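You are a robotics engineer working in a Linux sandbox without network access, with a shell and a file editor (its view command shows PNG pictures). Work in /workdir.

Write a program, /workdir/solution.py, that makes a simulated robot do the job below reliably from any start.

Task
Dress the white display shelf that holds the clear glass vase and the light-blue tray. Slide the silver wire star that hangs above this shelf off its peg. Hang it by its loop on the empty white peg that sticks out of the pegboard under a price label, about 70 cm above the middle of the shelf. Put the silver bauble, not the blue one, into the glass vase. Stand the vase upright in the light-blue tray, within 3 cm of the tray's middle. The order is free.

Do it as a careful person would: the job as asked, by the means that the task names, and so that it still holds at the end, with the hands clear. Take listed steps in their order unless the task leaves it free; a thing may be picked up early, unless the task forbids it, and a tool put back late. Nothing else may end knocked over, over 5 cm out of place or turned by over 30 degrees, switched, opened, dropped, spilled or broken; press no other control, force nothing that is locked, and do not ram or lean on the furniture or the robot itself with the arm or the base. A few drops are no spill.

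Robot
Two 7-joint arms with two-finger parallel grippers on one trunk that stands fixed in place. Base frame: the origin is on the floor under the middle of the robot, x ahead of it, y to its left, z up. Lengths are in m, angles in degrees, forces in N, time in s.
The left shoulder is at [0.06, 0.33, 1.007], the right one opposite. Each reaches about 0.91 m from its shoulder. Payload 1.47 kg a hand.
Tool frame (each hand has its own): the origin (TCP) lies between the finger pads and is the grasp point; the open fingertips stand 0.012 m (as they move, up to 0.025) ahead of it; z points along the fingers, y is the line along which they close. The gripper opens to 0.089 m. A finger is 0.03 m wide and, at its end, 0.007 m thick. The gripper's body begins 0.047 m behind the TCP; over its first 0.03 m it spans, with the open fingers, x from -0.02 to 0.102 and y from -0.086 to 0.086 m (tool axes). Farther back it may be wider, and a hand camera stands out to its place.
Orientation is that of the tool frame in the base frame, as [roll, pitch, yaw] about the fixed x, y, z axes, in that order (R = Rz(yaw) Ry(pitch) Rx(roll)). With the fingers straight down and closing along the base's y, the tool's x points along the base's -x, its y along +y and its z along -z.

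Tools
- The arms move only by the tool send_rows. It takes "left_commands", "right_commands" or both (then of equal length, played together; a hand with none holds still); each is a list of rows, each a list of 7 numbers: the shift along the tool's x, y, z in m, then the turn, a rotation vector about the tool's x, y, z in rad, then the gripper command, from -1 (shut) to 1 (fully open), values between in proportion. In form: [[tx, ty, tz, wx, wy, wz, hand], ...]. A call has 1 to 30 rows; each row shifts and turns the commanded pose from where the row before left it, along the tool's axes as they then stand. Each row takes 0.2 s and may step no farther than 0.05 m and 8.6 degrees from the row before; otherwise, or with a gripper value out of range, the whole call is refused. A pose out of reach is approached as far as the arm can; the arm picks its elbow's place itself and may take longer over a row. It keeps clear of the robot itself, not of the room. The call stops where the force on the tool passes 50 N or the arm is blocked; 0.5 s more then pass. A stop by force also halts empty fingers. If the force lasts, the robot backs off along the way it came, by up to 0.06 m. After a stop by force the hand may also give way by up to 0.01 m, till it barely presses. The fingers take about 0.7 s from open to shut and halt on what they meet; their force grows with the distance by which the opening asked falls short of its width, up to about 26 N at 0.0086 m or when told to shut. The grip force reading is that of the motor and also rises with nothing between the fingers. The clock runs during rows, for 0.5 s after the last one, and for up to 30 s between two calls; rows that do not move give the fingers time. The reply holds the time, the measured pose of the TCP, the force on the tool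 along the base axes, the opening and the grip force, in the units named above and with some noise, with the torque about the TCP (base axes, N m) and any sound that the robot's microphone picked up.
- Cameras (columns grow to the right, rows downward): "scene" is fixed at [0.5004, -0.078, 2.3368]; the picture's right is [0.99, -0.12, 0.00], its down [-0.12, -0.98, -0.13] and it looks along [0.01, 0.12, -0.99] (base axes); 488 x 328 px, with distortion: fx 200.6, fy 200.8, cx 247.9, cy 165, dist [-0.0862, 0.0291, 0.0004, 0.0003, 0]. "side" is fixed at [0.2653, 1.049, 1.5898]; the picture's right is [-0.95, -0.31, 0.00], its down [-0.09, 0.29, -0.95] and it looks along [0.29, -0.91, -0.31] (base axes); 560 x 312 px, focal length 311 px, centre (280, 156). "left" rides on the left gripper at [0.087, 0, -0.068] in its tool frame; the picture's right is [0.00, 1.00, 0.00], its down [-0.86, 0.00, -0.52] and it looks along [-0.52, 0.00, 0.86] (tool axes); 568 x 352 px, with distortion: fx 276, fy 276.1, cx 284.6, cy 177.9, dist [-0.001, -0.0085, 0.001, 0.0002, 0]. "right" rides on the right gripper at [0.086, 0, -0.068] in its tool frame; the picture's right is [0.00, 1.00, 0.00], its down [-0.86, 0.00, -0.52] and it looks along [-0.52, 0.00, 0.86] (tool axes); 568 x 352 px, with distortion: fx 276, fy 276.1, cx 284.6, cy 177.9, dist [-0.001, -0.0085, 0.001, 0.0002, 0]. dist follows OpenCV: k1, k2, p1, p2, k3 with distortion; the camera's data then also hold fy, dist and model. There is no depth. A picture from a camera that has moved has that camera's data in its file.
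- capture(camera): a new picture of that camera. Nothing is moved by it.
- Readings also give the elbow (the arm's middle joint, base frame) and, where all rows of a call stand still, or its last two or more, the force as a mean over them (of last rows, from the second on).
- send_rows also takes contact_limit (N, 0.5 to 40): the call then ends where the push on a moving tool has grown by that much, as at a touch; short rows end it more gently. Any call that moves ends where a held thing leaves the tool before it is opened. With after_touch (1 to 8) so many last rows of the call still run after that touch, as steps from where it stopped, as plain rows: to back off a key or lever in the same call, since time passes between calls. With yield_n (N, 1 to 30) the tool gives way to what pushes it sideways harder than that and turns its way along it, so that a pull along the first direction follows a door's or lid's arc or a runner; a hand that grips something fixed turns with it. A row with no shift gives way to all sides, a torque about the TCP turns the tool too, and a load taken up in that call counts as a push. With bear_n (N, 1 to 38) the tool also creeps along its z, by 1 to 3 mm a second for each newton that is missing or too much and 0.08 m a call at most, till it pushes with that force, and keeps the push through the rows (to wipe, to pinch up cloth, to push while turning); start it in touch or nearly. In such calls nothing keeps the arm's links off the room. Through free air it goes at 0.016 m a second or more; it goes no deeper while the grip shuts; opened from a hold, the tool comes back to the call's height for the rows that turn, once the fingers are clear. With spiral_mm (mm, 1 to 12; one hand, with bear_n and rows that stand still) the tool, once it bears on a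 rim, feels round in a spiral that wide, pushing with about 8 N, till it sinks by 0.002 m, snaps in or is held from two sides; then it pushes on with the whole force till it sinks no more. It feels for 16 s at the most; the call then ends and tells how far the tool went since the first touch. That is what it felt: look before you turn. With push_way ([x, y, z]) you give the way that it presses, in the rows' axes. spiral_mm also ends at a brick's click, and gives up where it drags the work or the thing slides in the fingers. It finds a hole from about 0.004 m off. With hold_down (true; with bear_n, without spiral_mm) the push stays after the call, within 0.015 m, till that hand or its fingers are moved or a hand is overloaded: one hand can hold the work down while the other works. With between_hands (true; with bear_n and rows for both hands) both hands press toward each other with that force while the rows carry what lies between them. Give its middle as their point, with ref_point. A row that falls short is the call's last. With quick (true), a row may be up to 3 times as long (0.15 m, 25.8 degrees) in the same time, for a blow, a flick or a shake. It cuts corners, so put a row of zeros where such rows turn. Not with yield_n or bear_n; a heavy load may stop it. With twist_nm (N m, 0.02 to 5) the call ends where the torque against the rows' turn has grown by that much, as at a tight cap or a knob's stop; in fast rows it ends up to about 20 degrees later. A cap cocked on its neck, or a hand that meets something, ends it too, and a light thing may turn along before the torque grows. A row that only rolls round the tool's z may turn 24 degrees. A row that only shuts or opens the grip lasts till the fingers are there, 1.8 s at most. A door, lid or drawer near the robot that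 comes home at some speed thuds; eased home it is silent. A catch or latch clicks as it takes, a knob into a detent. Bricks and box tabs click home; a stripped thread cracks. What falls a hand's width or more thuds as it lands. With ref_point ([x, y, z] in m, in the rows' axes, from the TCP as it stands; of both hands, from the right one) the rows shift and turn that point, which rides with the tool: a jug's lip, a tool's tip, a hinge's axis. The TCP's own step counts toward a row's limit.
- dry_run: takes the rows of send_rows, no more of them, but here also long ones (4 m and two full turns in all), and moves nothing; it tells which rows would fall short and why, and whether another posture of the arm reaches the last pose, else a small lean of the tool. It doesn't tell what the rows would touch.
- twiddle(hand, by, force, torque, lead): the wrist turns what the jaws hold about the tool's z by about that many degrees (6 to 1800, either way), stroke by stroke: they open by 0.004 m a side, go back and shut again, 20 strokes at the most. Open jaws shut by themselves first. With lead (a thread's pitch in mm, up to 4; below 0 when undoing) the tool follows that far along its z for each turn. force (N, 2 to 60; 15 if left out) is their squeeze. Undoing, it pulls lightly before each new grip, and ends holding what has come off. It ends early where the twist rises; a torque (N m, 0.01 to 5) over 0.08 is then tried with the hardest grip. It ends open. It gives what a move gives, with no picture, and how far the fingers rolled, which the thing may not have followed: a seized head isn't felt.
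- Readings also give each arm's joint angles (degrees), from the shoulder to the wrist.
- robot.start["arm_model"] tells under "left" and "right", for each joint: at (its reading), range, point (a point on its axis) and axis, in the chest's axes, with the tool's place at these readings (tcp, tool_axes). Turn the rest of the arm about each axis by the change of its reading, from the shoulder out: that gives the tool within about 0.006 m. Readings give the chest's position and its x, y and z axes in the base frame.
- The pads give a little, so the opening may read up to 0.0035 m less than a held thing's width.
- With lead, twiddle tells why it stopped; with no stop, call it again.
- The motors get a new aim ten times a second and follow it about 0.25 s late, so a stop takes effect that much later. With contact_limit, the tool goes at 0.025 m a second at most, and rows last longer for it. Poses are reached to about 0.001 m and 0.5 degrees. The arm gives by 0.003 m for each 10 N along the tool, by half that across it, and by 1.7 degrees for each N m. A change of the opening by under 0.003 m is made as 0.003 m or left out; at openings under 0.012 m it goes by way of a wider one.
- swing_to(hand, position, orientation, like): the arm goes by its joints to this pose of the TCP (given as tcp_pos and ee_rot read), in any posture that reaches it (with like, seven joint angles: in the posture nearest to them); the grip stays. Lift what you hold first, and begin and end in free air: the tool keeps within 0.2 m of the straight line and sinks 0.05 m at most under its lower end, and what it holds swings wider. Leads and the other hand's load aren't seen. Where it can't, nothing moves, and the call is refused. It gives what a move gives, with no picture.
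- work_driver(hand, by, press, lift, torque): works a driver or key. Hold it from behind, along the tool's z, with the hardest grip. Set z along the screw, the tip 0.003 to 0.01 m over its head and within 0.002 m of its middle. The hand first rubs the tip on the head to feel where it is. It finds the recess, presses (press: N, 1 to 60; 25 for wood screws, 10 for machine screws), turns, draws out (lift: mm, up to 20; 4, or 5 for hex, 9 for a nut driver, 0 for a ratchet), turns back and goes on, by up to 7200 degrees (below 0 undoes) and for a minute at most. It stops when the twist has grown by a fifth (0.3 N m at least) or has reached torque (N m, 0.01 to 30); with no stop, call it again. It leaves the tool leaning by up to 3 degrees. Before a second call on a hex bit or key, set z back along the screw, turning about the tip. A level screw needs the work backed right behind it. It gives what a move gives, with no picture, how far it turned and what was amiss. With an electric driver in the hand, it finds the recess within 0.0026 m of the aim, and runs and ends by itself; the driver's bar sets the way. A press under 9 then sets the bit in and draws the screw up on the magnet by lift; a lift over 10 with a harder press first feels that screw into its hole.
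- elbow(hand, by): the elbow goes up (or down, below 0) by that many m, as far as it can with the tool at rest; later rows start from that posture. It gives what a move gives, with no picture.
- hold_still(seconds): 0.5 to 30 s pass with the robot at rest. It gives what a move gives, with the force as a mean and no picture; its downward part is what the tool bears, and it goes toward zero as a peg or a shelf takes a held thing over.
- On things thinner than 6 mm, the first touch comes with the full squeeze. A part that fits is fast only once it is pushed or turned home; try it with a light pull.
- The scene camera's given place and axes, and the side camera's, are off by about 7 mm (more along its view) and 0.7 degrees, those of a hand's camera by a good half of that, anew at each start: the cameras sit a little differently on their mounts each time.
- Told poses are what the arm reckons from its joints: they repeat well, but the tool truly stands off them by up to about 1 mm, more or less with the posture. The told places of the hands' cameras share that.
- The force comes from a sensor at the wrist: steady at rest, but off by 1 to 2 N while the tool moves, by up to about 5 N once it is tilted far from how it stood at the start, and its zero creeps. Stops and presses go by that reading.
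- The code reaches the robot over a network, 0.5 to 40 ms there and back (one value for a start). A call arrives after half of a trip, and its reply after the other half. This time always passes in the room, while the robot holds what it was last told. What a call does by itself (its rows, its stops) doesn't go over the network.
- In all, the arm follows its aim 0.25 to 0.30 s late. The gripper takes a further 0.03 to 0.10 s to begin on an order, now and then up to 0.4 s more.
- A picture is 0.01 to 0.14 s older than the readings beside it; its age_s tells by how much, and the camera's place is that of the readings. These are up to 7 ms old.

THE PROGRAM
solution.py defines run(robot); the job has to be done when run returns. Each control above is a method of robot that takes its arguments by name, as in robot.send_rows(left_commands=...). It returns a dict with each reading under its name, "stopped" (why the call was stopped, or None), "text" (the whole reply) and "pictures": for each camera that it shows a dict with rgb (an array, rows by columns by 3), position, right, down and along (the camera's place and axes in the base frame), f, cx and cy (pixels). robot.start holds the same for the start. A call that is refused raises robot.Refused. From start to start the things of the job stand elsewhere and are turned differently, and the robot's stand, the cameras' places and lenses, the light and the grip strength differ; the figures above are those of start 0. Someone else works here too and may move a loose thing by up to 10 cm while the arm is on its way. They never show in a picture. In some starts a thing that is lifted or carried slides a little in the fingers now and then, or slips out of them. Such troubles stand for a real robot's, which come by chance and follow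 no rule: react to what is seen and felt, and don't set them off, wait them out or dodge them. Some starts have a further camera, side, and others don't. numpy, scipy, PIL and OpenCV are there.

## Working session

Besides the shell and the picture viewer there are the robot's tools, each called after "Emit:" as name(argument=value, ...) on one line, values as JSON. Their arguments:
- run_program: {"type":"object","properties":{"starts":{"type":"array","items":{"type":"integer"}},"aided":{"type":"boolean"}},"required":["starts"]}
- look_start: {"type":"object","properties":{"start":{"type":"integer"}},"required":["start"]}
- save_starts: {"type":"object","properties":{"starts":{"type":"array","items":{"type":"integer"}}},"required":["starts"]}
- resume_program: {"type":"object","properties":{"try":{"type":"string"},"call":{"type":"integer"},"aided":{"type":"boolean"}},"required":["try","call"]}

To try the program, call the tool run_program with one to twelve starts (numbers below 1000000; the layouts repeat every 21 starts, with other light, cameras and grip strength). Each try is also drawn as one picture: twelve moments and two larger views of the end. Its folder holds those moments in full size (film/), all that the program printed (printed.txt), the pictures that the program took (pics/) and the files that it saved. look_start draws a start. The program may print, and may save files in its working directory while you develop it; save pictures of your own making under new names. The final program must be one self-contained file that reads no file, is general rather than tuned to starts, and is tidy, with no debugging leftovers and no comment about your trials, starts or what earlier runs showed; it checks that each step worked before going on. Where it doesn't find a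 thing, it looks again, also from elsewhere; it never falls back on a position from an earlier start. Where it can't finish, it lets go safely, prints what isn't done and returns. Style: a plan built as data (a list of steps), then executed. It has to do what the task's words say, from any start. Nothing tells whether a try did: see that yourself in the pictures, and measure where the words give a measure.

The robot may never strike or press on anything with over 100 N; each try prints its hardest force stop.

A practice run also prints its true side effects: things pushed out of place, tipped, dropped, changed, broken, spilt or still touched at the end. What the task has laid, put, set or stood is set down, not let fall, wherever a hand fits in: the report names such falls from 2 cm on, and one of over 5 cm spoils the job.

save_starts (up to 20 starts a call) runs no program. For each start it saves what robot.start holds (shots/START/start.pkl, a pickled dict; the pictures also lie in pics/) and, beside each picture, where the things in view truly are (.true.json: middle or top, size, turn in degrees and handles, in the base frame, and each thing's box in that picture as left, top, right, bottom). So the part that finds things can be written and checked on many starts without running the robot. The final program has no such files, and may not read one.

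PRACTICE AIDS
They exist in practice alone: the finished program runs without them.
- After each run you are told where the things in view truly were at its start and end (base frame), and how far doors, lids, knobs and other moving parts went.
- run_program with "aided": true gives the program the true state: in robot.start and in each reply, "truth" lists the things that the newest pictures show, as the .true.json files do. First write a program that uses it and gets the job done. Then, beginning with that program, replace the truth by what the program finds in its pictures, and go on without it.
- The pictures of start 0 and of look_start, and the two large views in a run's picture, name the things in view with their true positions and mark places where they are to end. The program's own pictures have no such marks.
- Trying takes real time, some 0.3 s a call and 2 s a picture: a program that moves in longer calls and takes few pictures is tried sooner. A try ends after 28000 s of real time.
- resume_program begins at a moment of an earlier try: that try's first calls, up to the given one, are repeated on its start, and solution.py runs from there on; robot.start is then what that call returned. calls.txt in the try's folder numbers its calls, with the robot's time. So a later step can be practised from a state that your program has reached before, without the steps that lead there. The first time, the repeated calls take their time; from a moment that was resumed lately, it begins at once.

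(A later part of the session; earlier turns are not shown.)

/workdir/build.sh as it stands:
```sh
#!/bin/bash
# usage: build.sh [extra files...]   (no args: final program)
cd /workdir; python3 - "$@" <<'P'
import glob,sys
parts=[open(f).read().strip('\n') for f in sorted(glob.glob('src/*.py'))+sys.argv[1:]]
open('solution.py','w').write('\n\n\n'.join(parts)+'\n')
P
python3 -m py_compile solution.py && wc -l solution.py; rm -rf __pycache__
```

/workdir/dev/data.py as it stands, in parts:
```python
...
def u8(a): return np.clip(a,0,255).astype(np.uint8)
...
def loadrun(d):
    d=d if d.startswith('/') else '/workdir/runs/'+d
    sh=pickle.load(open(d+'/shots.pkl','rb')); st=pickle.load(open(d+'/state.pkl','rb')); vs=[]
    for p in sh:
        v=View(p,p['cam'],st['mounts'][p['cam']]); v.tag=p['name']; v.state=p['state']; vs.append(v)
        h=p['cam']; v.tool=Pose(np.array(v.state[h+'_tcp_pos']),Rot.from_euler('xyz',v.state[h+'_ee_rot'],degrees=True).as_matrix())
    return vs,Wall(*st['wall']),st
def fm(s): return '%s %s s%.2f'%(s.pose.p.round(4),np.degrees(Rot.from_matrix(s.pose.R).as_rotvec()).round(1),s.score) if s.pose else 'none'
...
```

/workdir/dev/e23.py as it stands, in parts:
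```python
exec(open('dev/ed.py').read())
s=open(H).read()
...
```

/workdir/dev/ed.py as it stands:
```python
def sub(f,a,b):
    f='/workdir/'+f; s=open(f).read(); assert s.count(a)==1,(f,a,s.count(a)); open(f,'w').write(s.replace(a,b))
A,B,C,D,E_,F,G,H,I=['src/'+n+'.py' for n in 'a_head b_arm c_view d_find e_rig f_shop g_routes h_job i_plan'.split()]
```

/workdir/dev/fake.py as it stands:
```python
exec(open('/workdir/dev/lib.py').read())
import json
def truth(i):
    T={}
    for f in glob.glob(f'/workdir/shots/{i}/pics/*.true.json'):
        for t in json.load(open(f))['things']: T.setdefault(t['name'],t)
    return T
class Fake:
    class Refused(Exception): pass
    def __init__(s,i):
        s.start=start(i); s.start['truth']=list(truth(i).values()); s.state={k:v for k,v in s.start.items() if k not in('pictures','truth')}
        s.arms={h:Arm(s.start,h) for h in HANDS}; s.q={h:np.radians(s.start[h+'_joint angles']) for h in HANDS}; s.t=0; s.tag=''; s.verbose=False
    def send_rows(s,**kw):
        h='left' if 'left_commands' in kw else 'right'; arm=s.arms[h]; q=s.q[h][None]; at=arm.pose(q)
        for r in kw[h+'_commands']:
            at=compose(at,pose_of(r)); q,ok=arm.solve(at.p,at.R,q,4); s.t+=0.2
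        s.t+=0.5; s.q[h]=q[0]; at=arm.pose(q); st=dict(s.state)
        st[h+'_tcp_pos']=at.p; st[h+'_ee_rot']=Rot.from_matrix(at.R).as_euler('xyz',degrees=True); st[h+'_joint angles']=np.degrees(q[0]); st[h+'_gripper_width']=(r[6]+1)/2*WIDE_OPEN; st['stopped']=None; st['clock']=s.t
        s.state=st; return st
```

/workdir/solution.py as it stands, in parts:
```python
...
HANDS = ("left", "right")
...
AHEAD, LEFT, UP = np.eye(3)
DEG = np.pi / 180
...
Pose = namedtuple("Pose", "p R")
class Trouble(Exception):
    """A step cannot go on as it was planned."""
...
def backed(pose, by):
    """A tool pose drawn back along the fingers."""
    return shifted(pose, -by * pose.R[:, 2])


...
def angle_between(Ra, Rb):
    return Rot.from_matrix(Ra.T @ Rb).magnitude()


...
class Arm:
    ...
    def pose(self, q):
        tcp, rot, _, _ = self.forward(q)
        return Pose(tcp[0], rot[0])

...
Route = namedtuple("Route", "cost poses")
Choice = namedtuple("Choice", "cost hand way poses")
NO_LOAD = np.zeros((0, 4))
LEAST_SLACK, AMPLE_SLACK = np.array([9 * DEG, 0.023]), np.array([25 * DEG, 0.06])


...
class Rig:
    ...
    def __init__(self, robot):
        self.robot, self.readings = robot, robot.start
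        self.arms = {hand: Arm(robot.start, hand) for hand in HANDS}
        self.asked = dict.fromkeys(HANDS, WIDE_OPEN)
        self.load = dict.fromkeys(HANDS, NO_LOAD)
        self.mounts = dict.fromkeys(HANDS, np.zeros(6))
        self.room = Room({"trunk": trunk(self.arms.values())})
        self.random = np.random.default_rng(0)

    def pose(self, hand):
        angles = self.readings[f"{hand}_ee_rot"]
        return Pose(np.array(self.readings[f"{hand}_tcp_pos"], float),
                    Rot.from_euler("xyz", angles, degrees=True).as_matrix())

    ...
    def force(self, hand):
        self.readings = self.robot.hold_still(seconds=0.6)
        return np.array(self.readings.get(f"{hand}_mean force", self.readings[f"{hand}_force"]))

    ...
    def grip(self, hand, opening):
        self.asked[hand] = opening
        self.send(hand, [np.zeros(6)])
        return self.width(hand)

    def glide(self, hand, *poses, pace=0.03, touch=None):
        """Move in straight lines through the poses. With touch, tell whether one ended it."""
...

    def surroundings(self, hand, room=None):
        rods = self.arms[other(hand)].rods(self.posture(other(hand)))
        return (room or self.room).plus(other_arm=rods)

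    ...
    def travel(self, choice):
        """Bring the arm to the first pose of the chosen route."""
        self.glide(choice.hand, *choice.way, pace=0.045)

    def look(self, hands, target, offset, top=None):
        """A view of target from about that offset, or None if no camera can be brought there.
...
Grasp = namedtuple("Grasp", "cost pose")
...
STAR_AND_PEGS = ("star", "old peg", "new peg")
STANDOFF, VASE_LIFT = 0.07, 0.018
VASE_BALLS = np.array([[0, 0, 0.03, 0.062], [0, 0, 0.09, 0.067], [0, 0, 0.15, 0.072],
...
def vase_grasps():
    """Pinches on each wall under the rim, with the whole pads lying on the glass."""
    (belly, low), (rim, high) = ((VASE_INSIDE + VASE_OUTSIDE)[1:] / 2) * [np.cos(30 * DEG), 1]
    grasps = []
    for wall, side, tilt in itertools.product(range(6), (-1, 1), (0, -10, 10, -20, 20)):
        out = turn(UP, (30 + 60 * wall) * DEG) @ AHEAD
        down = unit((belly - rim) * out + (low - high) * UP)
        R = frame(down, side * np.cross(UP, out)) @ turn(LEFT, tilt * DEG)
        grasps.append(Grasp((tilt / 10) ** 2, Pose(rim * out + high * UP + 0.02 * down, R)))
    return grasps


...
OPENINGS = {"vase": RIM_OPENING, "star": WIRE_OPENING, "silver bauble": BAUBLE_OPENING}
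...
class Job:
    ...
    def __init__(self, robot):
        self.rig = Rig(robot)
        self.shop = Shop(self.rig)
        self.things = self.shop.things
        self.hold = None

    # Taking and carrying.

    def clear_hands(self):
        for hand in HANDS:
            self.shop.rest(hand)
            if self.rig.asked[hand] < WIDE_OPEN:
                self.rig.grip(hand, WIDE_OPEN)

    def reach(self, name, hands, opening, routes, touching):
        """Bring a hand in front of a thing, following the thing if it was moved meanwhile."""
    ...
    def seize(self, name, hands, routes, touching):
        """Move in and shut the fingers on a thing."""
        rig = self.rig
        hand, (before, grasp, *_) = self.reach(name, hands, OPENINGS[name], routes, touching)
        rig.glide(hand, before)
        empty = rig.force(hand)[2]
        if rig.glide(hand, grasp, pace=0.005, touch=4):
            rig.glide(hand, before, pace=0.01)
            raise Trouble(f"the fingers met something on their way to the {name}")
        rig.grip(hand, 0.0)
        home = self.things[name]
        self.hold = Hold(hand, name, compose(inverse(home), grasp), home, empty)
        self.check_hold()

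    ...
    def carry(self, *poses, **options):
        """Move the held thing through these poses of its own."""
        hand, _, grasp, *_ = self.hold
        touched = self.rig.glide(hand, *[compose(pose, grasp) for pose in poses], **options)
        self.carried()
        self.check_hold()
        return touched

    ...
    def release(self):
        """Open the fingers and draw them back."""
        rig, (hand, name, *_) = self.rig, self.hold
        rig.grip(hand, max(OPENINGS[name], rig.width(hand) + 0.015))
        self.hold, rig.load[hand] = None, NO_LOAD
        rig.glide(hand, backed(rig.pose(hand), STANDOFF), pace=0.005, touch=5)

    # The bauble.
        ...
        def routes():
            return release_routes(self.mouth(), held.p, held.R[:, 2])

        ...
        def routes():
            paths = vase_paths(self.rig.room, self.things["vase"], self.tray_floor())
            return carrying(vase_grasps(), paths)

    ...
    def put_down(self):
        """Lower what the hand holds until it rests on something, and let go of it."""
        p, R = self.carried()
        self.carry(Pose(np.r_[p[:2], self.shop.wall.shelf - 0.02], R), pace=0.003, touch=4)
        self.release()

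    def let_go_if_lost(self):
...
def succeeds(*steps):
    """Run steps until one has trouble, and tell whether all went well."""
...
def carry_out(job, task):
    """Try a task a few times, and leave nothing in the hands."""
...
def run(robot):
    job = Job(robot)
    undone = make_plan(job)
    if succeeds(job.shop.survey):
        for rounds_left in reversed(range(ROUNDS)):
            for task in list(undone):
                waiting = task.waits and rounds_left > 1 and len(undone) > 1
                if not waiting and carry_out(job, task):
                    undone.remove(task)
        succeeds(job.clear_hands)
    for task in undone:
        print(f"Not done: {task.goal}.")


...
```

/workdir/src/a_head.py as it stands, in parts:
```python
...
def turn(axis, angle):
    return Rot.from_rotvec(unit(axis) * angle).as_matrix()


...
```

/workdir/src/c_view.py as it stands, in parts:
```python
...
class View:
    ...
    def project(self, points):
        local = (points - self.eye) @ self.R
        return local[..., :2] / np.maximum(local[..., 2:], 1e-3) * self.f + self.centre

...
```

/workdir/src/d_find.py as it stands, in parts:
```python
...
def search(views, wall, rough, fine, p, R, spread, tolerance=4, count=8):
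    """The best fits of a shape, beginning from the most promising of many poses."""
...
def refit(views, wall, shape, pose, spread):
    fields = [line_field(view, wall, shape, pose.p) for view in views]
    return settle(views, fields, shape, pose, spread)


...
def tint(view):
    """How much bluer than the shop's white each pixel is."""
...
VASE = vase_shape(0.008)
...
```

```bash
cd /workdir; python3 - <<'E'
exec(open('dev/ed.py').read())
sub(E_,'''NO_LOAD = np.zeros((0, 4))
''','''NO_LOAD = np.zeros((0, 4))
STANDOFF = 0.07
''')
sub(G,"STANDOFF, VASE_LIFT = 0.07, 0.018","VASE_LIFT = 0.018")
sub(E_,'''        self.mounts = dict.fromkeys(HANDS, np.zeros(6))
''','''        self.mounts = dict.fromkeys(HANDS, np.zeros(6))
        self.caught = set()
''')
sub(E_,'''    def surroundings(self, hand, room=None):''','''    def withdraw(self, hand):
        """Draw the open fingers back. Where they catch, they try again a little to one side."""
        p, R = self.pose(hand)
        for x, y in ((0, 0), (-0.008, 0), (0.008, 0), (0, -0.008), (0, 0.008)):
            aside = Pose(p + R @ (x, y, 0), R)
            if not self.glide(hand, aside, backed(aside, STANDOFF), pace=0.005, touch=5):
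                return
        self.caught.add(hand)
        raise Trouble(f"the {hand} hand doesn't come free")

    def surroundings(self, hand, room=None):''')
sub(E_,'''        """Bring the arm to the first pose of the chosen route."""
''','''        """Bring the arm to the first pose of the chosen route."""
        if choice.hand in self.caught:
            raise Trouble(f"the {choice.hand} hand would drag along what it is caught in")
''')
sub(G,'''    """Pinches on each wall under the rim, with the whole pads lying on the glass."""
''','''    """Pinches on each wall under the rim, with the whole pads lying on the glass.

    A tilted hand goes in less far, for its knuckles come nearer to the rim.
    """
''')
sub(G,'''        grasps.append(Grasp((tilt / 10) ** 2, Pose(rim * out + high * UP + 0.02 * down, R)))
''','''        depth = 0.02 - 0.007 * (tilt / 20) ** 2
        grasps.append(Grasp((tilt / 10) ** 2, Pose(rim * out + high * UP + depth * down, R)))
''')
sub(H,'''        self.hold = None

    # Taking''','''        self.hold = None
        self.balked = []

    # Taking''')
sub(H,'''    def clear_hands(self):
''','''    def clear_hands(self):
        if self.hold:
            raise Trouble(f"the {self.hold.name} is still in the {self.hold.hand} hand")
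''')
sub(H,'''        """Move in and shut the fingers on a thing."""
        rig = self.rig
        hand, (before, grasp, *_) = self.reach(name, hands, OPENINGS[name], routes, touching)
        rig.glide(hand, before)
        empty = rig.force(hand)[2]
        if rig.glide(hand, grasp, pace=0.005, touch=4):
            rig.glide(hand, before, pace=0.01)
            raise Trouble(f"the fingers met something on their way to the {name}")
        rig.grip(hand, 0.0)
''','''        """Move in and shut the fingers on a thing. A touch just short of the grasp is no harm."""
        def wary_routes():
            return [Route(cost + 10 * sum(angle_between(poses[1].R, R) < 8 * DEG
                                          for R in self.balked), poses) for cost, poses in routes()]

        rig = self.rig
        hand, (before, grasp, *_) = self.reach(name, hands, OPENINGS[name], wary_routes, touching)
        rig.glide(hand, before)
        empty = rig.force(hand)[2]
        if rig.glide(hand, grasp, pace=0.005, touch=4):
            if np.linalg.norm(rig.pose(hand).p - grasp.p) > 0.005:
                self.balked.append(grasp.R)
                rig.glide(hand, before, pace=0.01)
                raise Trouble(f"the fingers met something on their way to the {name}")
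            grasp = backed(rig.pose(hand), 0.002)
            rig.glide(hand, grasp)
        rig.grip(hand, 0.0)
''')
sub(H,'''        rig.glide(hand, backed(rig.pose(hand), STANDOFF), pace=0.005, touch=5)
''','''        rig.withdraw(hand)
''')
sub(H,'''        self.carry(Pose(np.r_[p[:2], self.shop.wall.shelf - 0.02], R), pace=0.003, touch=4)
        self.release()
''','''        if not self.carry(Pose(np.r_[p[:2], self.shop.wall.shelf - 0.02], R), pace=0.003, touch=4):
            raise Trouble(f"there is nothing for the {self.hold.name} to rest on")
        self.release()
''')
sub(I,'''                if not waiting and carry_out(job, task):
                    undone.remove(task)
        succeeds(job.clear_hands)
''','''                if not waiting and not job.hold and carry_out(job, task):
                    undone.remove(task)
        if not succeeds(job.clear_hands):
            print("Not done: take the hands clear.")
''')
E
./build.sh; awk 'length>100{print FILENAME": "FNR": "length}' solution.py; python3 dev/f2.py "[12,16,13]"
```

```text
1938 solution.py
12 vase p0.0 r c4.9 z[ 0.4 -0.1 -0.9] 4s | before r 1.7+0.5 3s | after l 1.2+0.9 r 2.0+0.4 5s | star e0.4 l c3.4 z[1. 0. 0.] 5s cam -1
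16 vase p0.0 r c7.8 z[ 0.5 -0.  -0.9] 3s | before r 1.4+0.6 2s | after l 1.1+0.7 r 2.0+0.5 5s | star e2.3 l c5.7 z[1. 0. 0.] 5s cam -1
13 vase p0.0 l c3.8 z[ 0.2 -0.3 -0.9] 8s | before l 1.5+1.0 r 2.8+0.5 5s | after l 3.2+0.6 4s | star e1.9 l c5.0 z[1. 0. 0.] 5s cam -1
```

```bash
cd /workdir; for f in runs/0{2,3}*/log.txt; do grep -A2 "== release" $f | grep "lim 5" | grep stopped | sed "s|^|$f |" | cut -c1-200; done; echo total $(cat runs/0{2,3}*/log.txt | grep -A2 "== release" | grep -c "lim 5"); ./build.sh dev/wrap.py
```

```text
runs/032_start104/log.txt 133 t 362.2 left 14 rows lim 5 [0.6361, 0.0959, 1.2531] q [128, -40, -96, 83, -145, -24, -71] F [-0.1, -2.1, 2.5] w 0.0196 g 0.0 sv0.060 stopped in row 4 (left hand): the for
total 210
2033 solution.py
```

Emit:
run_program(starts=[96,100,117,121,118,104,107,108,109,110])

```text
start 96: the program ran to its end; ended at 358 s after 132 calls; force stops 0; side effects: none; picture: runs/036_start96/film.png
truly, at the start (base frame, m): wire star middle [0.696, 0.434, 1.275], turned -90.0 degrees; picture peg top [0.79, 0.039, 1.458], turned -90.0 degrees; round bauble middle [0.752, 0.138, 0.797], turned -128.0 degrees; vase top [0.766, -0.384, 0.772], turned -26.0 degrees; faceted glass vase middle [0.766, -0.384, 0.904], turned -26.0 degrees; weighing tray floor top [0.735, -0.178, 0.762], turned -156.0 degrees
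truly, at the end (base frame, m): wire star middle [0.715, 0.038, 1.245], turned -90.0 degrees; picture peg top [0.79, 0.039, 1.458], turned -90.0 degrees; round bauble middle [0.721, -0.163, 0.81], turned 179.0 degrees; vase top [0.735, -0.178, 0.774], turned -25.0 degrees; faceted glass vase middle [0.735, -0.178, 0.906], turned -25.0 degrees; weighing tray floor top [0.735, -0.178, 0.762], turned -156.0 degrees; small glitter penguin middle [0.724, -0.613, 1.138], turned -60.0 degrees
calls 132 shots 32 clock 358.1 real 545 cpu 88

start 100: the program ran to its end; ended at 325 s after 116 calls; force stops 0; side effects: none; picture: runs/036_start100/film.png
truly, at the start (base frame, m): wire star middle [0.646, 0.434, 1.275], turned -90.0 degrees; picture peg top [0.74, 0.039, 1.458], turned -90.0 degrees; round bauble middle [0.72, 0.152, 0.797], turned -23.0 degrees; vase top [0.769, -0.248, 0.772], turned 99.0 degrees; faceted glass vase middle [0.769, -0.248, 0.904], turned 99.0 degrees; weighing tray floor top [0.738, -0.038, 0.762], turned -44.0 degrees
truly, at the end (base frame, m): wire star middle [0.696, 0.039, 1.245], turned -93.0 degrees; picture peg top [0.74, 0.039, 1.458], turned -90.0 degrees; round bauble middle [0.755, -0.024, 0.81], turned -46.0 degrees; vase top [0.742, -0.04, 0.774], turned 115.0 degrees; faceted glass vase middle [0.742, -0.04, 0.906], turned 115.0 degrees; weighing tray floor top [0.738, -0.038, 0.762], turned -44.0 degrees; small glitter penguin middle [0.674, -0.613, 1.138], turned -60.0 degrees
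calls 116 shots 32 clock 325.4 real 509 cpu 86

start 117: the program ran to its end; ended at 357 s after 129 calls; force stops 0; side effects: none; picture: runs/036_start117/film.png
truly, at the start (base frame, m): wire star middle [0.696, 0.434, 1.275], turned -90.0 degrees; picture peg top [0.79, 0.039, 1.458], turned -90.0 degrees; round bauble middle [0.752, 0.138, 0.797], turned -128.0 degrees; vase top [0.766, -0.384, 0.772], turned -26.0 degrees; faceted glass vase middle [0.766, -0.384, 0.904], turned -26.0 degrees; weighing tray floor top [0.735, -0.178, 0.762], turned -156.0 degrees
truly, at the end (base frame, m): wire star middle [0.719, 0.038, 1.245], turned -91.0 degrees; picture peg top [0.79, 0.039, 1.458], turned -90.0 degrees; round bauble middle [0.746, -0.159, 0.809], turned 165.0 degrees; vase top [0.737, -0.178, 0.774], turned -25.0 degrees; faceted glass vase middle [0.737, -0.178, 0.906], turned -25.0 degrees; weighing tray floor top [0.735, -0.178, 0.762], turned -156.0 degrees; small glitter penguin middle [0.724, -0.613, 1.138], turned -60.0 degrees
calls 129 shots 32 clock 357.4 real 533 cpu 88

start 121: the program ran to its end; ended at 378 s after 139 calls; force stops 0; side effects: none; picture: runs/036_start121/film.png
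truly, at the start (base frame, m): wire star middle [0.646, 0.434, 1.275], turned -90.0 degrees; picture peg top [0.74, 0.039, 1.458], turned -90.0 degrees; round bauble middle [0.72, 0.152, 0.797], turned -23.0 degrees; vase top [0.769, -0.248, 0.772], turned 99.0 degrees; faceted glass vase middle [0.769, -0.248, 0.904], turned 99.0 degrees; weighing tray floor top [0.738, -0.038, 0.762], turned -44.0 degrees
truly, at the end (base frame, m): wire star middle [0.668, 0.039, 1.245], turned -90.0 degrees; picture peg top [0.74, 0.039, 1.458], turned -90.0 degrees; round bauble middle [0.76, -0.036, 0.81], turned -57.0 degrees; vase top [0.737, -0.037, 0.774], turned 119.0 degrees; faceted glass vase middle [0.737, -0.037, 0.906], turned 119.0 degrees; weighing tray floor top [0.738, -0.038, 0.762], turned -44.0 degrees; small glitter penguin middle [0.674, -0.613, 1.138], turned -60.0 degrees
calls 139 shots 35 clock 378.5 real 574 cpu 95

start 118: the program ran to its end; ended at 349 s after 124 calls; force stops 0; side effects: none; picture: runs/036_start118/film.png
truly, at the start (base frame, m): wire star middle [0.596, 0.434, 1.275], turned -90.0 degrees; picture peg top [0.69, 0.039, 1.458], turned -90.0 degrees; round bauble middle [0.645, 0.263, 0.797], turned 40.0 degrees; vase top [0.61, -0.091, 0.772], turned -180.0 degrees; faceted glass vase middle [0.61, -0.091, 0.904], turned -180.0 degrees; weighing tray floor top [0.618, 0.111, 0.762], turned 7.0 degrees; small glitter penguin middle [0.624, -0.613, 1.138], turned -60.0 degrees
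truly, at the end (base frame, m): wire star middle [0.698, 0.04, 1.245], turned -90.0 degrees; picture peg top [0.69, 0.039, 1.458], turned -90.0 degrees; round bauble middle [0.598, 0.107, 0.809], turned -19.0 degrees; vase top [0.619, 0.112, 0.774], turned -166.0 degrees; faceted glass vase middle [0.619, 0.112, 0.906], turned -166.0 degrees; weighing tray floor top [0.618, 0.111, 0.762], turned 7.0 degrees; small glitter penguin middle [0.624, -0.613, 1.138], turned -60.0 degrees; small glitter penguin middle [0.691, -0.764, 1.138], turned -80.0 degrees
calls 124 shots 32 clock 348.6 real 547 cpu 93

start 104: the program ran to its end; ended at 353 s after 124 calls; force stops 0; side effects: none; picture: runs/036_start104/film.png
truly, at the start (base frame, m): wire star middle [0.596, 0.484, 1.275], turned -90.0 degrees; picture peg top [0.69, 0.089, 1.458], turned -90.0 degrees; round bauble middle [0.755, 0.162, 0.797], turned -51.0 degrees; vase top [0.568, -0.269, 0.772], turned 145.0 degrees; faceted glass vase middle [0.568, -0.269, 0.904], turned 145.0 degrees; weighing tray floor top [0.575, -0.024, 0.762], turned 85.0 degrees; small glitter penguin middle [0.624, -0.563, 1.138], turned -60.0 degrees
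truly, at the end (base frame, m): wire star middle [0.658, 0.089, 1.245], turned -89.0 degrees; picture peg top [0.69, 0.089, 1.458], turned -90.0 degrees; round bauble middle [0.554, -0.022, 0.809], turned -104.0 degrees; vase top [0.576, -0.021, 0.774], turned 144.0 degrees; faceted glass vase middle [0.576, -0.021, 0.906], turned 144.0 degrees; weighing tray floor top [0.575, -0.024, 0.762], turned 85.0 degrees; small glitter penguin middle [0.624, -0.563, 1.138], turned -60.0 degrees; small glitter penguin middle [0.691, -0.714, 1.138], turned -80.0 degrees; small glitter penguin middle [0.639, -0.89, 1.138], turned -87.0 degrees
calls 124 shots 32 clock 353.5 real 549 cpu 89

start 107: the program ran to its end; ended at 498 s after 173 calls; force stops 0; side effects: none; picture: runs/036_start107/film.png
truly, at the start (base frame, m): wire star middle [0.596, 0.484, 1.275], turned -90.0 degrees; picture peg top [0.69, 0.089, 1.458], turned -90.0 degrees; round bauble middle [0.751, 0.205, 0.797], turned -16.0 degrees; vase top [0.705, -0.325, 0.772], turned 46.0 degrees; faceted glass vase middle [0.705, -0.325, 0.904], turned 46.0 degrees; weighing tray floor top [0.654, -0.109, 0.762], turned 92.0 degrees; small glitter penguin middle [0.624, -0.563, 1.138], turned -60.0 degrees
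truly, at the end (base frame, m): wire star middle [0.673, 0.089, 1.245], turned -91.0 degrees; picture peg top [0.69, 0.089, 1.458], turned -90.0 degrees; round bauble middle [0.648, -0.088, 0.81], turned -104.0 degrees; vase top [0.655, -0.109, 0.774], turned 51.0 degrees; faceted glass vase middle [0.655, -0.109, 0.906], turned 51.0 degrees; weighing tray floor top [0.654, -0.109, 0.762], turned 92.0 degrees; small glitter penguin middle [0.624, -0.563, 1.138], turned -60.0 degrees; small glitter penguin middle [0.691, -0.714, 1.138], turned -80.0 degrees
Trouble: the silver bauble hasn't been found.
Trouble: the bauble lies on the shelf.
calls 173 shots 50 clock 498.1 real 742 cpu 153

start 108: the program ran to its end; ended at 358 s after 131 calls; force stops 0; side effects: none; picture: runs/036_start108/film.png
truly, at the start (base frame, m): wire star middle [0.596, 0.384, 1.275], turned -90.0 degrees; picture peg top [0.69, -0.011, 1.458], turned -90.0 degrees; round bauble middle [0.682, 0.332, 0.797], turned 168.0 degrees; vase top [0.554, -0.375, 0.772], turned 71.0 degrees; faceted glass vase middle [0.554, -0.375, 0.904], turned 71.0 degrees; weighing tray floor top [0.547, -0.097, 0.762], turned -176.0 degrees
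truly, at the end (base frame, m): wire star middle [0.636, -0.012, 1.245], turned -90.0 degrees; picture peg top [0.69, -0.011, 1.458], turned -90.0 degrees; round bauble middle [0.532, -0.081, 0.81], turned -167.0 degrees; vase top [0.545, -0.097, 0.774], turned 71.0 degrees; faceted glass vase middle [0.545, -0.097, 0.906], turned 71.0 degrees; weighing tray floor top [0.547, -0.097, 0.762], turned -176.0 degrees; small glitter penguin middle [0.624, -0.663, 1.138], turned -60.0 degrees
Trouble: the vase has met something above the tray's floor.
calls 131 shots 34 clock 357.8 real 551 cpu 91

start 109: the program ran to its end; ended at 370 s after 128 calls; force stops 0; side effects: none; picture: runs/036_start109/film.png
truly, at the start (base frame, m): wire star middle [0.496, 0.534, 1.275], turned -90.0 degrees; picture peg top [0.59, 0.139, 1.458], turned -90.0 degrees; round bauble middle [0.622, 0.054, 0.797], turned 144.0 degrees; vase top [0.558, -0.318, 0.772], turned 177.0 degrees; faceted glass vase middle [0.558, -0.318, 0.904], turned 177.0 degrees; weighing tray floor top [0.486, 0.087, 0.762], turned 91.0 degrees; small glitter penguin middle [0.524, -0.513, 1.138], turned -60.0 degrees; small glitter penguin middle [0.591, -0.664, 1.138], turned -80.0 degrees
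truly, at the end (base frame, m): wire star middle [0.579, 0.139, 1.245], turned -90.0 degrees; picture peg top [0.59, 0.139, 1.458], turned -90.0 degrees; round bauble middle [0.479, 0.07, 0.81], turned 103.0 degrees; vase top [0.489, 0.088, 0.774], turned 177.0 degrees; faceted glass vase middle [0.489, 0.088, 0.906], turned 177.0 degrees; weighing tray floor top [0.486, 0.087, 0.762], turned 91.0 degrees; small glitter penguin middle [0.524, -0.513, 1.138], turned -60.0 degrees; small glitter penguin middle [0.591, -0.664, 1.138], turned -80.0 degrees; small glitter penguin middle [0.539, -0.84, 1.138], turned -87.0 degrees
calls 128 shots 33 clock 369.8 real 566 cpu 90

start 110: the program ran to its end; ended at 356 s after 131 calls; force stops 0; side effects: none; picture: runs/036_start110/film.png
truly, at the start (base frame, m): wire star middle [0.596, 0.484, 1.275], turned -90.0 degrees; picture peg top [0.69, 0.089, 1.458], turned -90.0 degrees; round bauble middle [0.73, -0.132, 0.797], turned 44.0 degrees; vase top [0.63, -0.321, 0.772], turned -42.0 degrees; faceted glass vase middle [0.63, -0.321, 0.904], turned -42.0 degrees; weighing tray floor top [0.586, 0.034, 0.762], turned -35.0 degrees; small glitter penguin middle [0.624, -0.563, 1.138], turned -60.0 degrees
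truly, at the end (base frame, m): wire star middle [0.679, 0.09, 1.245], turned -89.0 degrees; picture peg top [0.69, 0.089, 1.458], turned -90.0 degrees; round bauble middle [0.61, 0.04, 0.81], turned 1.0 degrees; vase top [0.589, 0.032, 0.774], turned -42.0 degrees; faceted glass vase middle [0.589, 0.032, 0.906], turned -42.0 degrees; weighing tray floor top [0.586, 0.034, 0.762], turned -35.0 degrees; small glitter penguin middle [0.624, -0.563, 1.138], turned -60.0 degrees; small glitter penguin middle [0.691, -0.714, 1.138], turned -80.0 degrees
calls 131 shots 32 clock 356.1 real 526 cpu 88
```

```bash
cd /workdir; echo 107; grep "find silver\|find blue\|== scan\|== take_b" runs/036_start107/log.txt; echo 108; awk '/== take_vase/{f=1} /== check_vase/{f=0} f{print}' runs/036_start108/log.txt | grep -v "predicted\|choose\|shot" | cut -c1-220;  echo 121; awk '/== take_vase/{f=1} /== check_vase/{f=0} f{print}' runs/036_start121/log.txt | grep -v "predicted\|choose\|shot" | cut -c1-220
```

```text
107
== scan_shelf
   find silver bauble [12, 13, 14, 15] [0.7529, 0.2046, 0.79] [-0.0, -0.0, 0.0] s0.36 3.3s
   find silver bauble [12, 13, 14, 15, 16] [0.7535, 0.2045, 0.79] [0.0, 0.0, 0.0] s0.33 4.7s
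   find silver bauble [16] [0.7576, 0.203, 0.79] [0.0, -0.0, -0.0] s0.35 1.6s
   find silver bauble [12, 13, 14, 15, 16, 17] [0.7536, 0.2047, 0.79] [-0.0, -0.0, 0.0] s0.32 7.3s
   find silver bauble [17] [0.7545, 0.2069, 0.79] [0.0, -0.0, 0.0] s0.37 1.2s
   find silver bauble [12, 13, 14, 15, 16, 17, 18] [0.7535, 0.2049, 0.79] [-0.0, 0.0, -0.0] s0.31 9.1s
   find silver bauble [18] [0.7777, -0.3429, 0.79] [-0.0, -0.0, 0.0] s0.13 1.5s
   find silver bauble [12, 13, 14, 15, 16, 17, 18, 19] [0.7536, 0.2047, 0.79] [0.0, -0.0, -0.0] s0.32 5.8s
   find silver bauble [19] [0.6838, -0.2261, 0.79] [0.0, 0.0, 0.0] s0.11 0.6s
   find silver bauble [12, 13, 14, 15, 16, 17, 18, 19, 20] [0.7534, 0.2048, 0.79] [0.0, -0.0, 0.0] s0.29 7.5s
   find silver bauble [20] [0.7468, 0.21, 0.79] [0.0, 0.0, -0.0] s0.40 1.5s
   find silver bauble [12, 13, 14, 15, 16, 17, 18, 19, 20, 21] [0.7531, 0.2048, 0.79] [0.0, 0.0, 0.0] s0.30 5.2s
   find silver bauble [21] [0.7501, 0.205, 0.79] [0.0, 0.0, 0.0] s0.37 0.6s
   find silver bauble [12, 13, 14, 15, 16, 17, 18, 19, 20, 21, 22] [0.7531, 0.2048, 0.79] [0.0, 0.0, 0.0] s0.30 11.9s
   find silver bauble [22] [0.6607, -0.0095, 0.79] [0.0, 0.0, -0.0] s0.22 1.1s
   find silver bauble [12, 13, 14, 15, 16, 17, 18, 19, 20, 21, 22, 23] [0.7531, 0.2048, 0.79] [0.0, 0.0, 0.0] s0.30 7.4s
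   find silver bauble [23] [0.7472, -0.1772, 0.79] [0.0, -0.0, -0.0] s0.26 0.6s
   find blue bauble [12, 13, 14, 15] [0.651, 0.2999, 0.79] [-0.0, -0.0, 0.0] s0.96 1.9s
== take_bauble
== scan_shelf
   find silver bauble [24, 25, 26, 27] [0.7543, 0.2054, 0.79] [0.0, -0.0, -0.0] s0.31 1.4s
   find silver bauble [24, 25, 26, 27, 28] [0.7523, 0.2055, 0.79] [0.0, -0.0, 0.0] s0.31 1.5s
   find silver bauble [28] [0.749, 0.2064, 0.79] [0.0, 0.0, 0.0] s0.43 0.3s
   find blue bauble [24, 25, 26, 27] [0.6482, 0.3026, 0.79] [-0.0, -0.0, -0.0] s0.97 3.4s
== take_bauble
   find silver bauble [29] [0.7521, 0.2049, 0.79] [0.0, -0.0, -0.0] s0.62 0.8s
108
== take_vase
== seize vase
== reach vase
59 t 181.0 right 1 rows lim None [0.3236, -0.5459, 1.1918] q [15, -51, -30, 119, -26, 85, -8] F [-0.1, -0.2, -0.6] w 0.0296 g 0.0 sv0.133 
60 t 184.2 right 9 rows lim None [0.5671, -0.3633, 1.0948] q [26, -5, -34, 105, 12, 68, 38] F [0.4, 0.8, -0.7] w 0.0296 g 0.0 sv0.096 
== spot vase
   find vase [21] [0.5537, -0.3752, 0.76] [0.0, 0.0, 11.1] s0.47 1.8s
62 t 187.0 right 1 rows lim None [0.5698, -0.3602, 1.0963] q [26, -4, -34, 104, 12, 68, 38] F [0.4, 0.9, -0.4] w 0.0296 g 0.1 sv0.095 
63 t 188.2 hold_still [0.53, 0.74, 0.28] [0.38, 0.98, -0.6]
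64 t 191.5 right 14 rows lim 4 [0.5861, -0.3472, 1.0292] q [26, 0, -33, 112, 16, 57, 35] F [0.2, 0.8, -0.3] w 0.0296 g 0.1 sv0.100 
65 t 192.7 right 1 rows lim None [0.5861, -0.3471, 1.0292] q [26, 0, -33, 112, 16, 57, 34] F [1.5, 0.4, -0.5] w 0.003 g 25.7 sv0.100 
66 t 194.2 right 4 rows lim None [0.5862, -0.3472, 1.0446] q [26, -1, -33, 109, 15, 60, 36] F [0.3, 1.2, -10.0] w 0.003 g 26.1 sv0.099 
== secure_vase
67 t 195.3 hold_still [0.77, 0.72, 0.26] [0.4, 0.96, -10.41]
== regard
   find held [22] [0.5514, -0.3758, 0.7775] [0.4, 0.7, 11.0] s0.66 2.1s
      slip vase [-2.7, -0.1, 2.6] [0.4, 0.8, 0.2] s0.66
== carry_vase_to_tray
== carry_vase
69 t 208.8 right 30 rows lim 4 [0.5785, -0.0673, 1.0479] q [39, 6, -14, 102, 7, 54, 71] F [0.5, 0.8, -10.1] w 0.003 g 25.1 sv0.107 
== regard
   find held [23] [0.547, -0.102, 0.798] [-0.7, 0.0, 8.8] s0.48 1.9s
      slip vase [0.5, -3.0, 17.5] [-0.3, -0.2, -2.2] s0.48
== spot tray
   find tray [23] [0.5462, -0.0971, 0.76] [0.0, -0.0, 3.1] s0.63 0.1s
== set_vase_down
71 t 212.8 right 26 rows lim 5 [0.5787, -0.0681, 1.0315] q [39, 7, -14, 104, 7, 52, 71] F [0.9, 0.6, -8.5] w 0.003 g 26.1 sv0.109 stopped in row 12 (right hand): the force on the tool changed by as much as was asked; the
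   !! set_vase_down the vase has met something above the tray's floor
== let_go_if_lost
== secure_vase
72 t 214.0 hold_still [0.62, 0.85, 0.18] [0.49, 0.78, -9.31]
== regard
   find held [24] [0.5471, -0.1001, 0.7726] [-0.6, 0.7, 11.0] s0.47 3.4s
      slip vase [-0.2, 2.1, -9.0] [0.1, 0.5, 2.2] s0.47
== carry_vase_to_tray
== carry_vase
74 t 216.9 right 4 rows lim 4 [0.5754, -0.0676, 1.0397] q [39, 5, -14, 105, 7, 51, 71] F [0.3, 1.0, -10.2] w 0.003 g 25.9 sv0.110 
== regard
   find held [25] [0.5449, -0.0955, 0.7711] [0.4, -0.2, 10.7] s0.56 1.9s
      slip vase [-1.0, 1.0, -9.0] [0.2, -0.2, -0.4] s0.56
== spot tray
   find tray [25] [0.5465, -0.0966, 0.76] [0.0, 0.0, 3.3] s0.65 0.1s
== set_vase_down
76 t 220.2 right 13 rows lim 5 [0.5755, -0.0682, 1.0316] q [39, 6, -14, 106, 8, 51, 71] F [0.2, 0.6, -8.7] w 0.003 g 25.8 sv0.111 stopped in row 8 (right hand): the force on the tool changed by as much as was asked; the 
== release
77 t 221.1 right 1 rows lim None [0.5754, -0.0677, 1.0326] q [39, 5, -14, 106, 7, 50, 70] F [0.5, 1.2, -0.5] w 0.03 g 0.1 sv0.111 
78 t 224.7 right 15 rows lim 5 [0.5569, -0.0827, 1.0979] q [38, 0, -14, 102, 5, 59, 72] F [0.5, 0.9, -0.5] w 0.03 g 0.0 sv0.107 
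121
== take_vase
== seize vase
== reach vase
57 t 169.2 right 1 rows lim None [0.3375, -0.554, 1.1939] q [-15, -40, -23, 120, 3, 76, -37] F [0.3, 0.3, 0.0] w 0.0295 g 0.1 sv0.127 
58 t 175.5 right 28 rows lim None [0.7541, -0.2247, 1.1009] q [-3, 27, 14, 70, -1, 58, -147] F [0.8, -0.2, -0.3] w 0.0295 g 0.0 sv0.073 
== spot vase
   find vase [20] [0.7698, -0.2515, 0.761] [0.0, 0.0, 40.0] s0.44 1.6s
60 t 177.2 right 1 rows lim None [0.7538, -0.2235, 1.1006] q [-3, 26, 14, 70, -1, 57, -148] F [0.8, -0.2, 0.1] w 0.0295 g 0.0 sv0.074 
61 t 178.3 hold_still [0.24, -0.56, -0.39] [0.77, -0.19, 0.06]
62 t 181.9 right 15 rows lim 4 [0.7829, -0.2136, 1.0374] q [-2, 34, 14, 70, -3, 51, -147] F [0.3, -0.1, 0.1] w 0.0295 g 0.0 sv0.075 
63 t 183.0 right 1 rows lim None [0.7828, -0.2133, 1.0376] q [-2, 34, 14, 70, -2, 51, -147] F [0.1, 0.0, 1.2] w 0.0032 g 17.9 sv0.075 
64 t 184.5 right 4 rows lim None [0.7843, -0.2131, 1.0557] q [-1, 34, 14, 66, -3, 54, -147] F [-0.1, -0.1, 2.2] w 0.0036 g 17.4 sv0.069 
== secure_vase
65 t 185.6 hold_still [0.2, -0.33, -0.27] [-0.35, -0.43, 2.86]
66 t 186.3 right 1 rows lim None [0.7841, -0.2138, 1.0556] q [-1, 34, 14, 66, -3, 54, -147] F [0.9, -0.5, 3.4] w 0.0032 g 18.0 sv0.070 
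== regard
   find held [21] [0.7771, -0.2489, 0.7616] [-1.1, -0.7, 40.6] s0.72 2.5s
      slip vase [5.6, 3.2, -5.4] [-0.7, -0.8, 0.6] s0.72
== put_down
68 t 188.6 right 7 rows lim 4 [0.7842, -0.2136, 1.0556] q [-1, 34, 14, 66, -3, 54, -147] F [-0.4, -0.6, 0.7] w 0.0032 g 18.2 sv0.070 stopped in row 3 (right hand): the force on the tool changed by as much as was asked; t
== release
69 t 189.5 right 1 rows lim None [0.784, -0.2137, 1.0554] q [-1, 34, 14, 66, -3, 55, -147] F [0.0, -0.3, 0.0] w 0.0301 g 0.0 sv0.069 
70 t 193.0 right 15 rows lim 5 [0.7547, -0.2246, 1.1183] q [-3, 28, 15, 66, -2, 61, -148] F [0.3, -0.1, -0.2] w 0.0301 g 0.1 sv0.067 
== take_vase
== seize vase
== reach vase
71 t 196.2 right 1 rows lim None [0.7544, -0.225, 1.1181] q [-3, 28, 15, 66, -2, 61, -148] F [0.3, -0.3, 0.1] w 0.0301 g 0.0 sv0.067 
72 t 197.3 right 3 rows lim None [0.7554, -0.217, 1.1004] q [-2, 27, 15, 70, -3, 57, -147] F [-0.1, 0.3, 0.0] w 0.0301 g 0.0 sv0.074 
== spot vase
   find vase [22] [0.7755, -0.2477, 0.761] [0.0, 0.0, 40.5] s0.46 0.6s
74 t 199.0 right 1 rows lim None [0.7591, -0.221, 1.1001] q [-3, 28, 15, 68, -1, 58, -149] F [0.3, -0.4, 0.0] w 0.0301 g 0.1 sv0.071 
75 t 200.1 hold_still [0.07, -0.44, -0.31] [0.34, -0.27, 0.03]
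76 t 203.8 right 15 rows lim 4 [0.7894, -0.2094, 1.0367] q [-2, 36, 15, 67, -3, 52, -148] F [0.4, -0.1, -0.1] w 0.0301 g 0.1 sv0.070 
77 t 204.9 right 1 rows lim None [0.7894, -0.2092, 1.0369] q [-2, 36, 15, 67, -3, 52, -147] F [0.4, 0.2, 0.2] w 0.0032 g 16.9 sv0.071 
78 t 207.3 right 4 rows lim None [0.789, -0.2091, 1.052] q [-1, 36, 15, 64, -4, 55, -147] F [0.0, 0.0, -9.6] w 0.0036 g 18.2 sv0.066 
79 t 208.4 hold_still [0.11, -0.41, -0.72] [0.12, -0.01, -9.78]
== regard
   find held [23] [0.7766, -0.2503, 0.7772] [-1.6, -0.6, 40.8] s0.67 3.6s
      slip vase [2.4, -2.9, 2.0] [-1.2, -1.2, 0.2] s0.67
== carry_vase_to_tray
== carry_vase
81 t 212.8 right 24 rows lim 4 [0.7837, -0.1713, 1.0568] q [1, 38, 16, 60, -3, 58, -148] F [-0.6, 0.9, -9.8] w 0.0032 g 17.7 sv0.060 stopped in row 7 (right hand): the force on the tool changed by as much as was asked; t
== secure_vase
82 t 213.9 hold_still [0.1, -0.52, -0.63] [0.2, 0.09, -9.91]
== regard
   find held [24] [0.7686, -0.2074, 0.7781] [0.4, 0.1, 44.1] s0.64 3.7s
      slip vase [0.1, 1.4, -3.1] [0.1, 0.0, -0.2] s0.64
84 t 223.1 right 20 rows lim 4 [0.7438, -0.0032, 1.0578] q [14, 45, 20, 48, -8, 64, -149] F [0.7, 0.4, -9.4] w 0.0032 g 18.0 sv0.042 
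== regard
   find held [25] [0.7393, -0.042, 0.7796] [-0.2, 0.1, 59.2] s0.60 4.4s
      slip vase [-0.2, -0.3, -0.0] [-0.1, 0.1, -0.0] s0.60
== spot tray
   find tray [25] [0.7411, -0.0405, 0.761] [-0.0, -0.0, 135.1] s0.34 0.2s
== set_vase_down
86 t 227.2 right 16 rows lim 5 [0.7439, -0.0026, 1.0434] q [13, 44, 21, 53, -7, 60, -149] F [0.1, 0.5, -7.5] w 0.0036 g 17.2 sv0.050 stopped in row 12 (right hand): the force on the tool changed by as much as was asked; 
== release
87 t 229.3 right 1 rows lim None [0.744, -0.0027, 1.0424] q [13, 44, 21, 53, -7, 60, -149] F [0.1, 0.0, 0.3] w 0.0301 g 0.0 sv0.050 
88 t 232.8 right 15 rows lim 5 [0.7208, -0.0244, 1.1061] q [10, 37, 22, 54, -6, 66, -149] F [0.3, 0.2, 0.4] w 0.0301 g 0.2 sv0.050 
```

```bash
cd /workdir; cat > dev/st.py <<'E'
import glob,re,numpy as np
Z=[];S=[]
for f in sorted(glob.glob('runs/0[23]*/log.txt')):
    t=open(f).read(); n=int(f[5:8])
    if n>=28:
        m=re.search(r'find silver bauble.* s([\d.]+) ',t)
        if m: S.append((float(m[1]),f[5:-8]))
    if 'FORCED' in t or n<21: continue
    for m in re.finditer(r'slip vase (\[.*?\]) (\[.*?\]) s([\d.]+)',t):
        z=eval(m[1])[2]; Z.append(z)
        if abs(z)>7: print(f,m[0])
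print(len(Z),np.percentile(Z,[1,5,25,50,75,95,99]))
print(sorted(S)[:14],len(S))
E
python3 dev/st.py; cat > dev/t1.py <<'E'
exec(open('/workdir/dev/data.py').read())
vs,wall,st=loadrun('036_start108'); v=vs[23]
for z in np.arange(0.766,0.806,0.003):
    s=refit([v],wall,VASE,Pose(np.array([0.5465,-0.099,z]),turn(UP,11*DEG)),[0.001,0.001,0,0.01,0.01,0.01]); print(fm(s))
vs,wall,st=loadrun('036_start107'); ims=[]
for i in (12,13,16,20,28,29):
    v=vs[i]; u,w=v.project(np.array([0.752,0.205,0.79])).astype(int); P=60
    a=cv2.copyMakeBorder(u8(v.rgb),P,P,P,P,0)[w:w+2*P,u:u+2*P]; t=cv2.copyMakeBorder(u8(128+600*tint(v)),P,P,P,P,0)[w:w+2*P,u:u+2*P]
    if a.shape[:2]==(2*P,2*P): ims.append(cv2.resize(np.vstack([a,np.dstack([t]*3)]),None,fx=2.3,fy=2.3,interpolation=cv2.INTER_NEAREST))
cv2.imwrite('v/z.png',np.hstack(ims)[...,::-1])
E
python3 dev/t1.py
```

```text
runs/028_start20/log.txt slip vase [0.5, 2.1, -9.7] [1.5, 1.6, 1.2] s0.47
runs/029_start20/log.txt slip vase [1.7, -3.9, -11.2] [-2.3, 0.9, -2.9] s0.45
runs/029_start20/log.txt slip vase [-1.1, 3.3, 12.4] [2.2, -0.9, 1.8] s0.55
runs/031_start87/log.txt slip vase [-4.1, -4.1, -12.1] [-0.4, 0.4, 0.8] s0.54
runs/031_start87/log.txt slip vase [1.5, 1.0, 10.2] [0.1, -0.2, -0.6] s0.63
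runs/031_start90/log.txt slip vase [0.5, 0.3, 7.1] [0.5, -1.7, 0.1] s0.57
runs/031_start94/log.txt slip vase [-0.5, -0.7, 7.9] [0.0, 0.0, 0.4] s0.60
runs/036_start108/log.txt slip vase [0.5, -3.0, 17.5] [-0.3, -0.2, -2.2] s0.48
runs/036_start108/log.txt slip vase [-0.2, 2.1, -9.0] [0.1, 0.5, 2.2] s0.47
runs/036_start108/log.txt slip vase [-1.0, 1.0, -9.0] [0.2, -0.2, -0.4] s0.56
148 [-10.495  -5.53   -0.6     0.25    1.75    4.585  11.366]
[(0.29, '032_start107'), (0.36, '036_start107'), (0.4, '029_start7'), (0.41, '031_start94'), (0.44, '036_start121'), (0.46, '031_start91'), (0.47, '036_start108'), (0.48, '029_start18'), (0.5, '032_start103'), (0.51, '030_start17'), (0.51, '030_start19'), (0.51, '031_start106'), (0.52, '029_start16'), (0.52, '032_start96')] 55
[ 0.5456 -0.099   0.766 ] [-0.7 -0.  10.5] s0.45
[ 0.5447 -0.0998  0.769 ] [-0.6  0.3  9.8] s0.42
[ 0.5459 -0.0979  0.772 ] [-0.7  0.6 12.3] s0.46
[ 0.5459 -0.0988  0.775 ] [-0.6  0.3 11.1] s0.49
[ 0.5456 -0.0991  0.778 ] [-0.4  0.4 10.5] s0.51
[ 0.5459 -0.0994  0.781 ] [-0.5  0.4 10.6] s0.56
[ 0.5461 -0.0998  0.784 ] [-0.7  0.6 10.6] s0.48
[ 0.5466 -0.0999  0.787 ] [-0.7  0.6 10.7] s0.50
[ 0.5472 -0.0992  0.79  ] [-0.5  0.4 11.1] s0.50
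[ 0.5476 -0.0996  0.793 ] [-0.3  0.  10.4] s0.43
[ 0.548  -0.1001  0.796 ] [-0.3 -0.2  9.6] s0.45
[ 0.5477 -0.0995  0.799 ] [-0.6  0.8 11.5] s0.43
[ 0.5487 -0.0988  0.802 ] [-0.4  0.4 12.1] s0.41
[ 0.5483 -0.0993  0.805 ] [-0.5  0.8 11.9] s0.43
```

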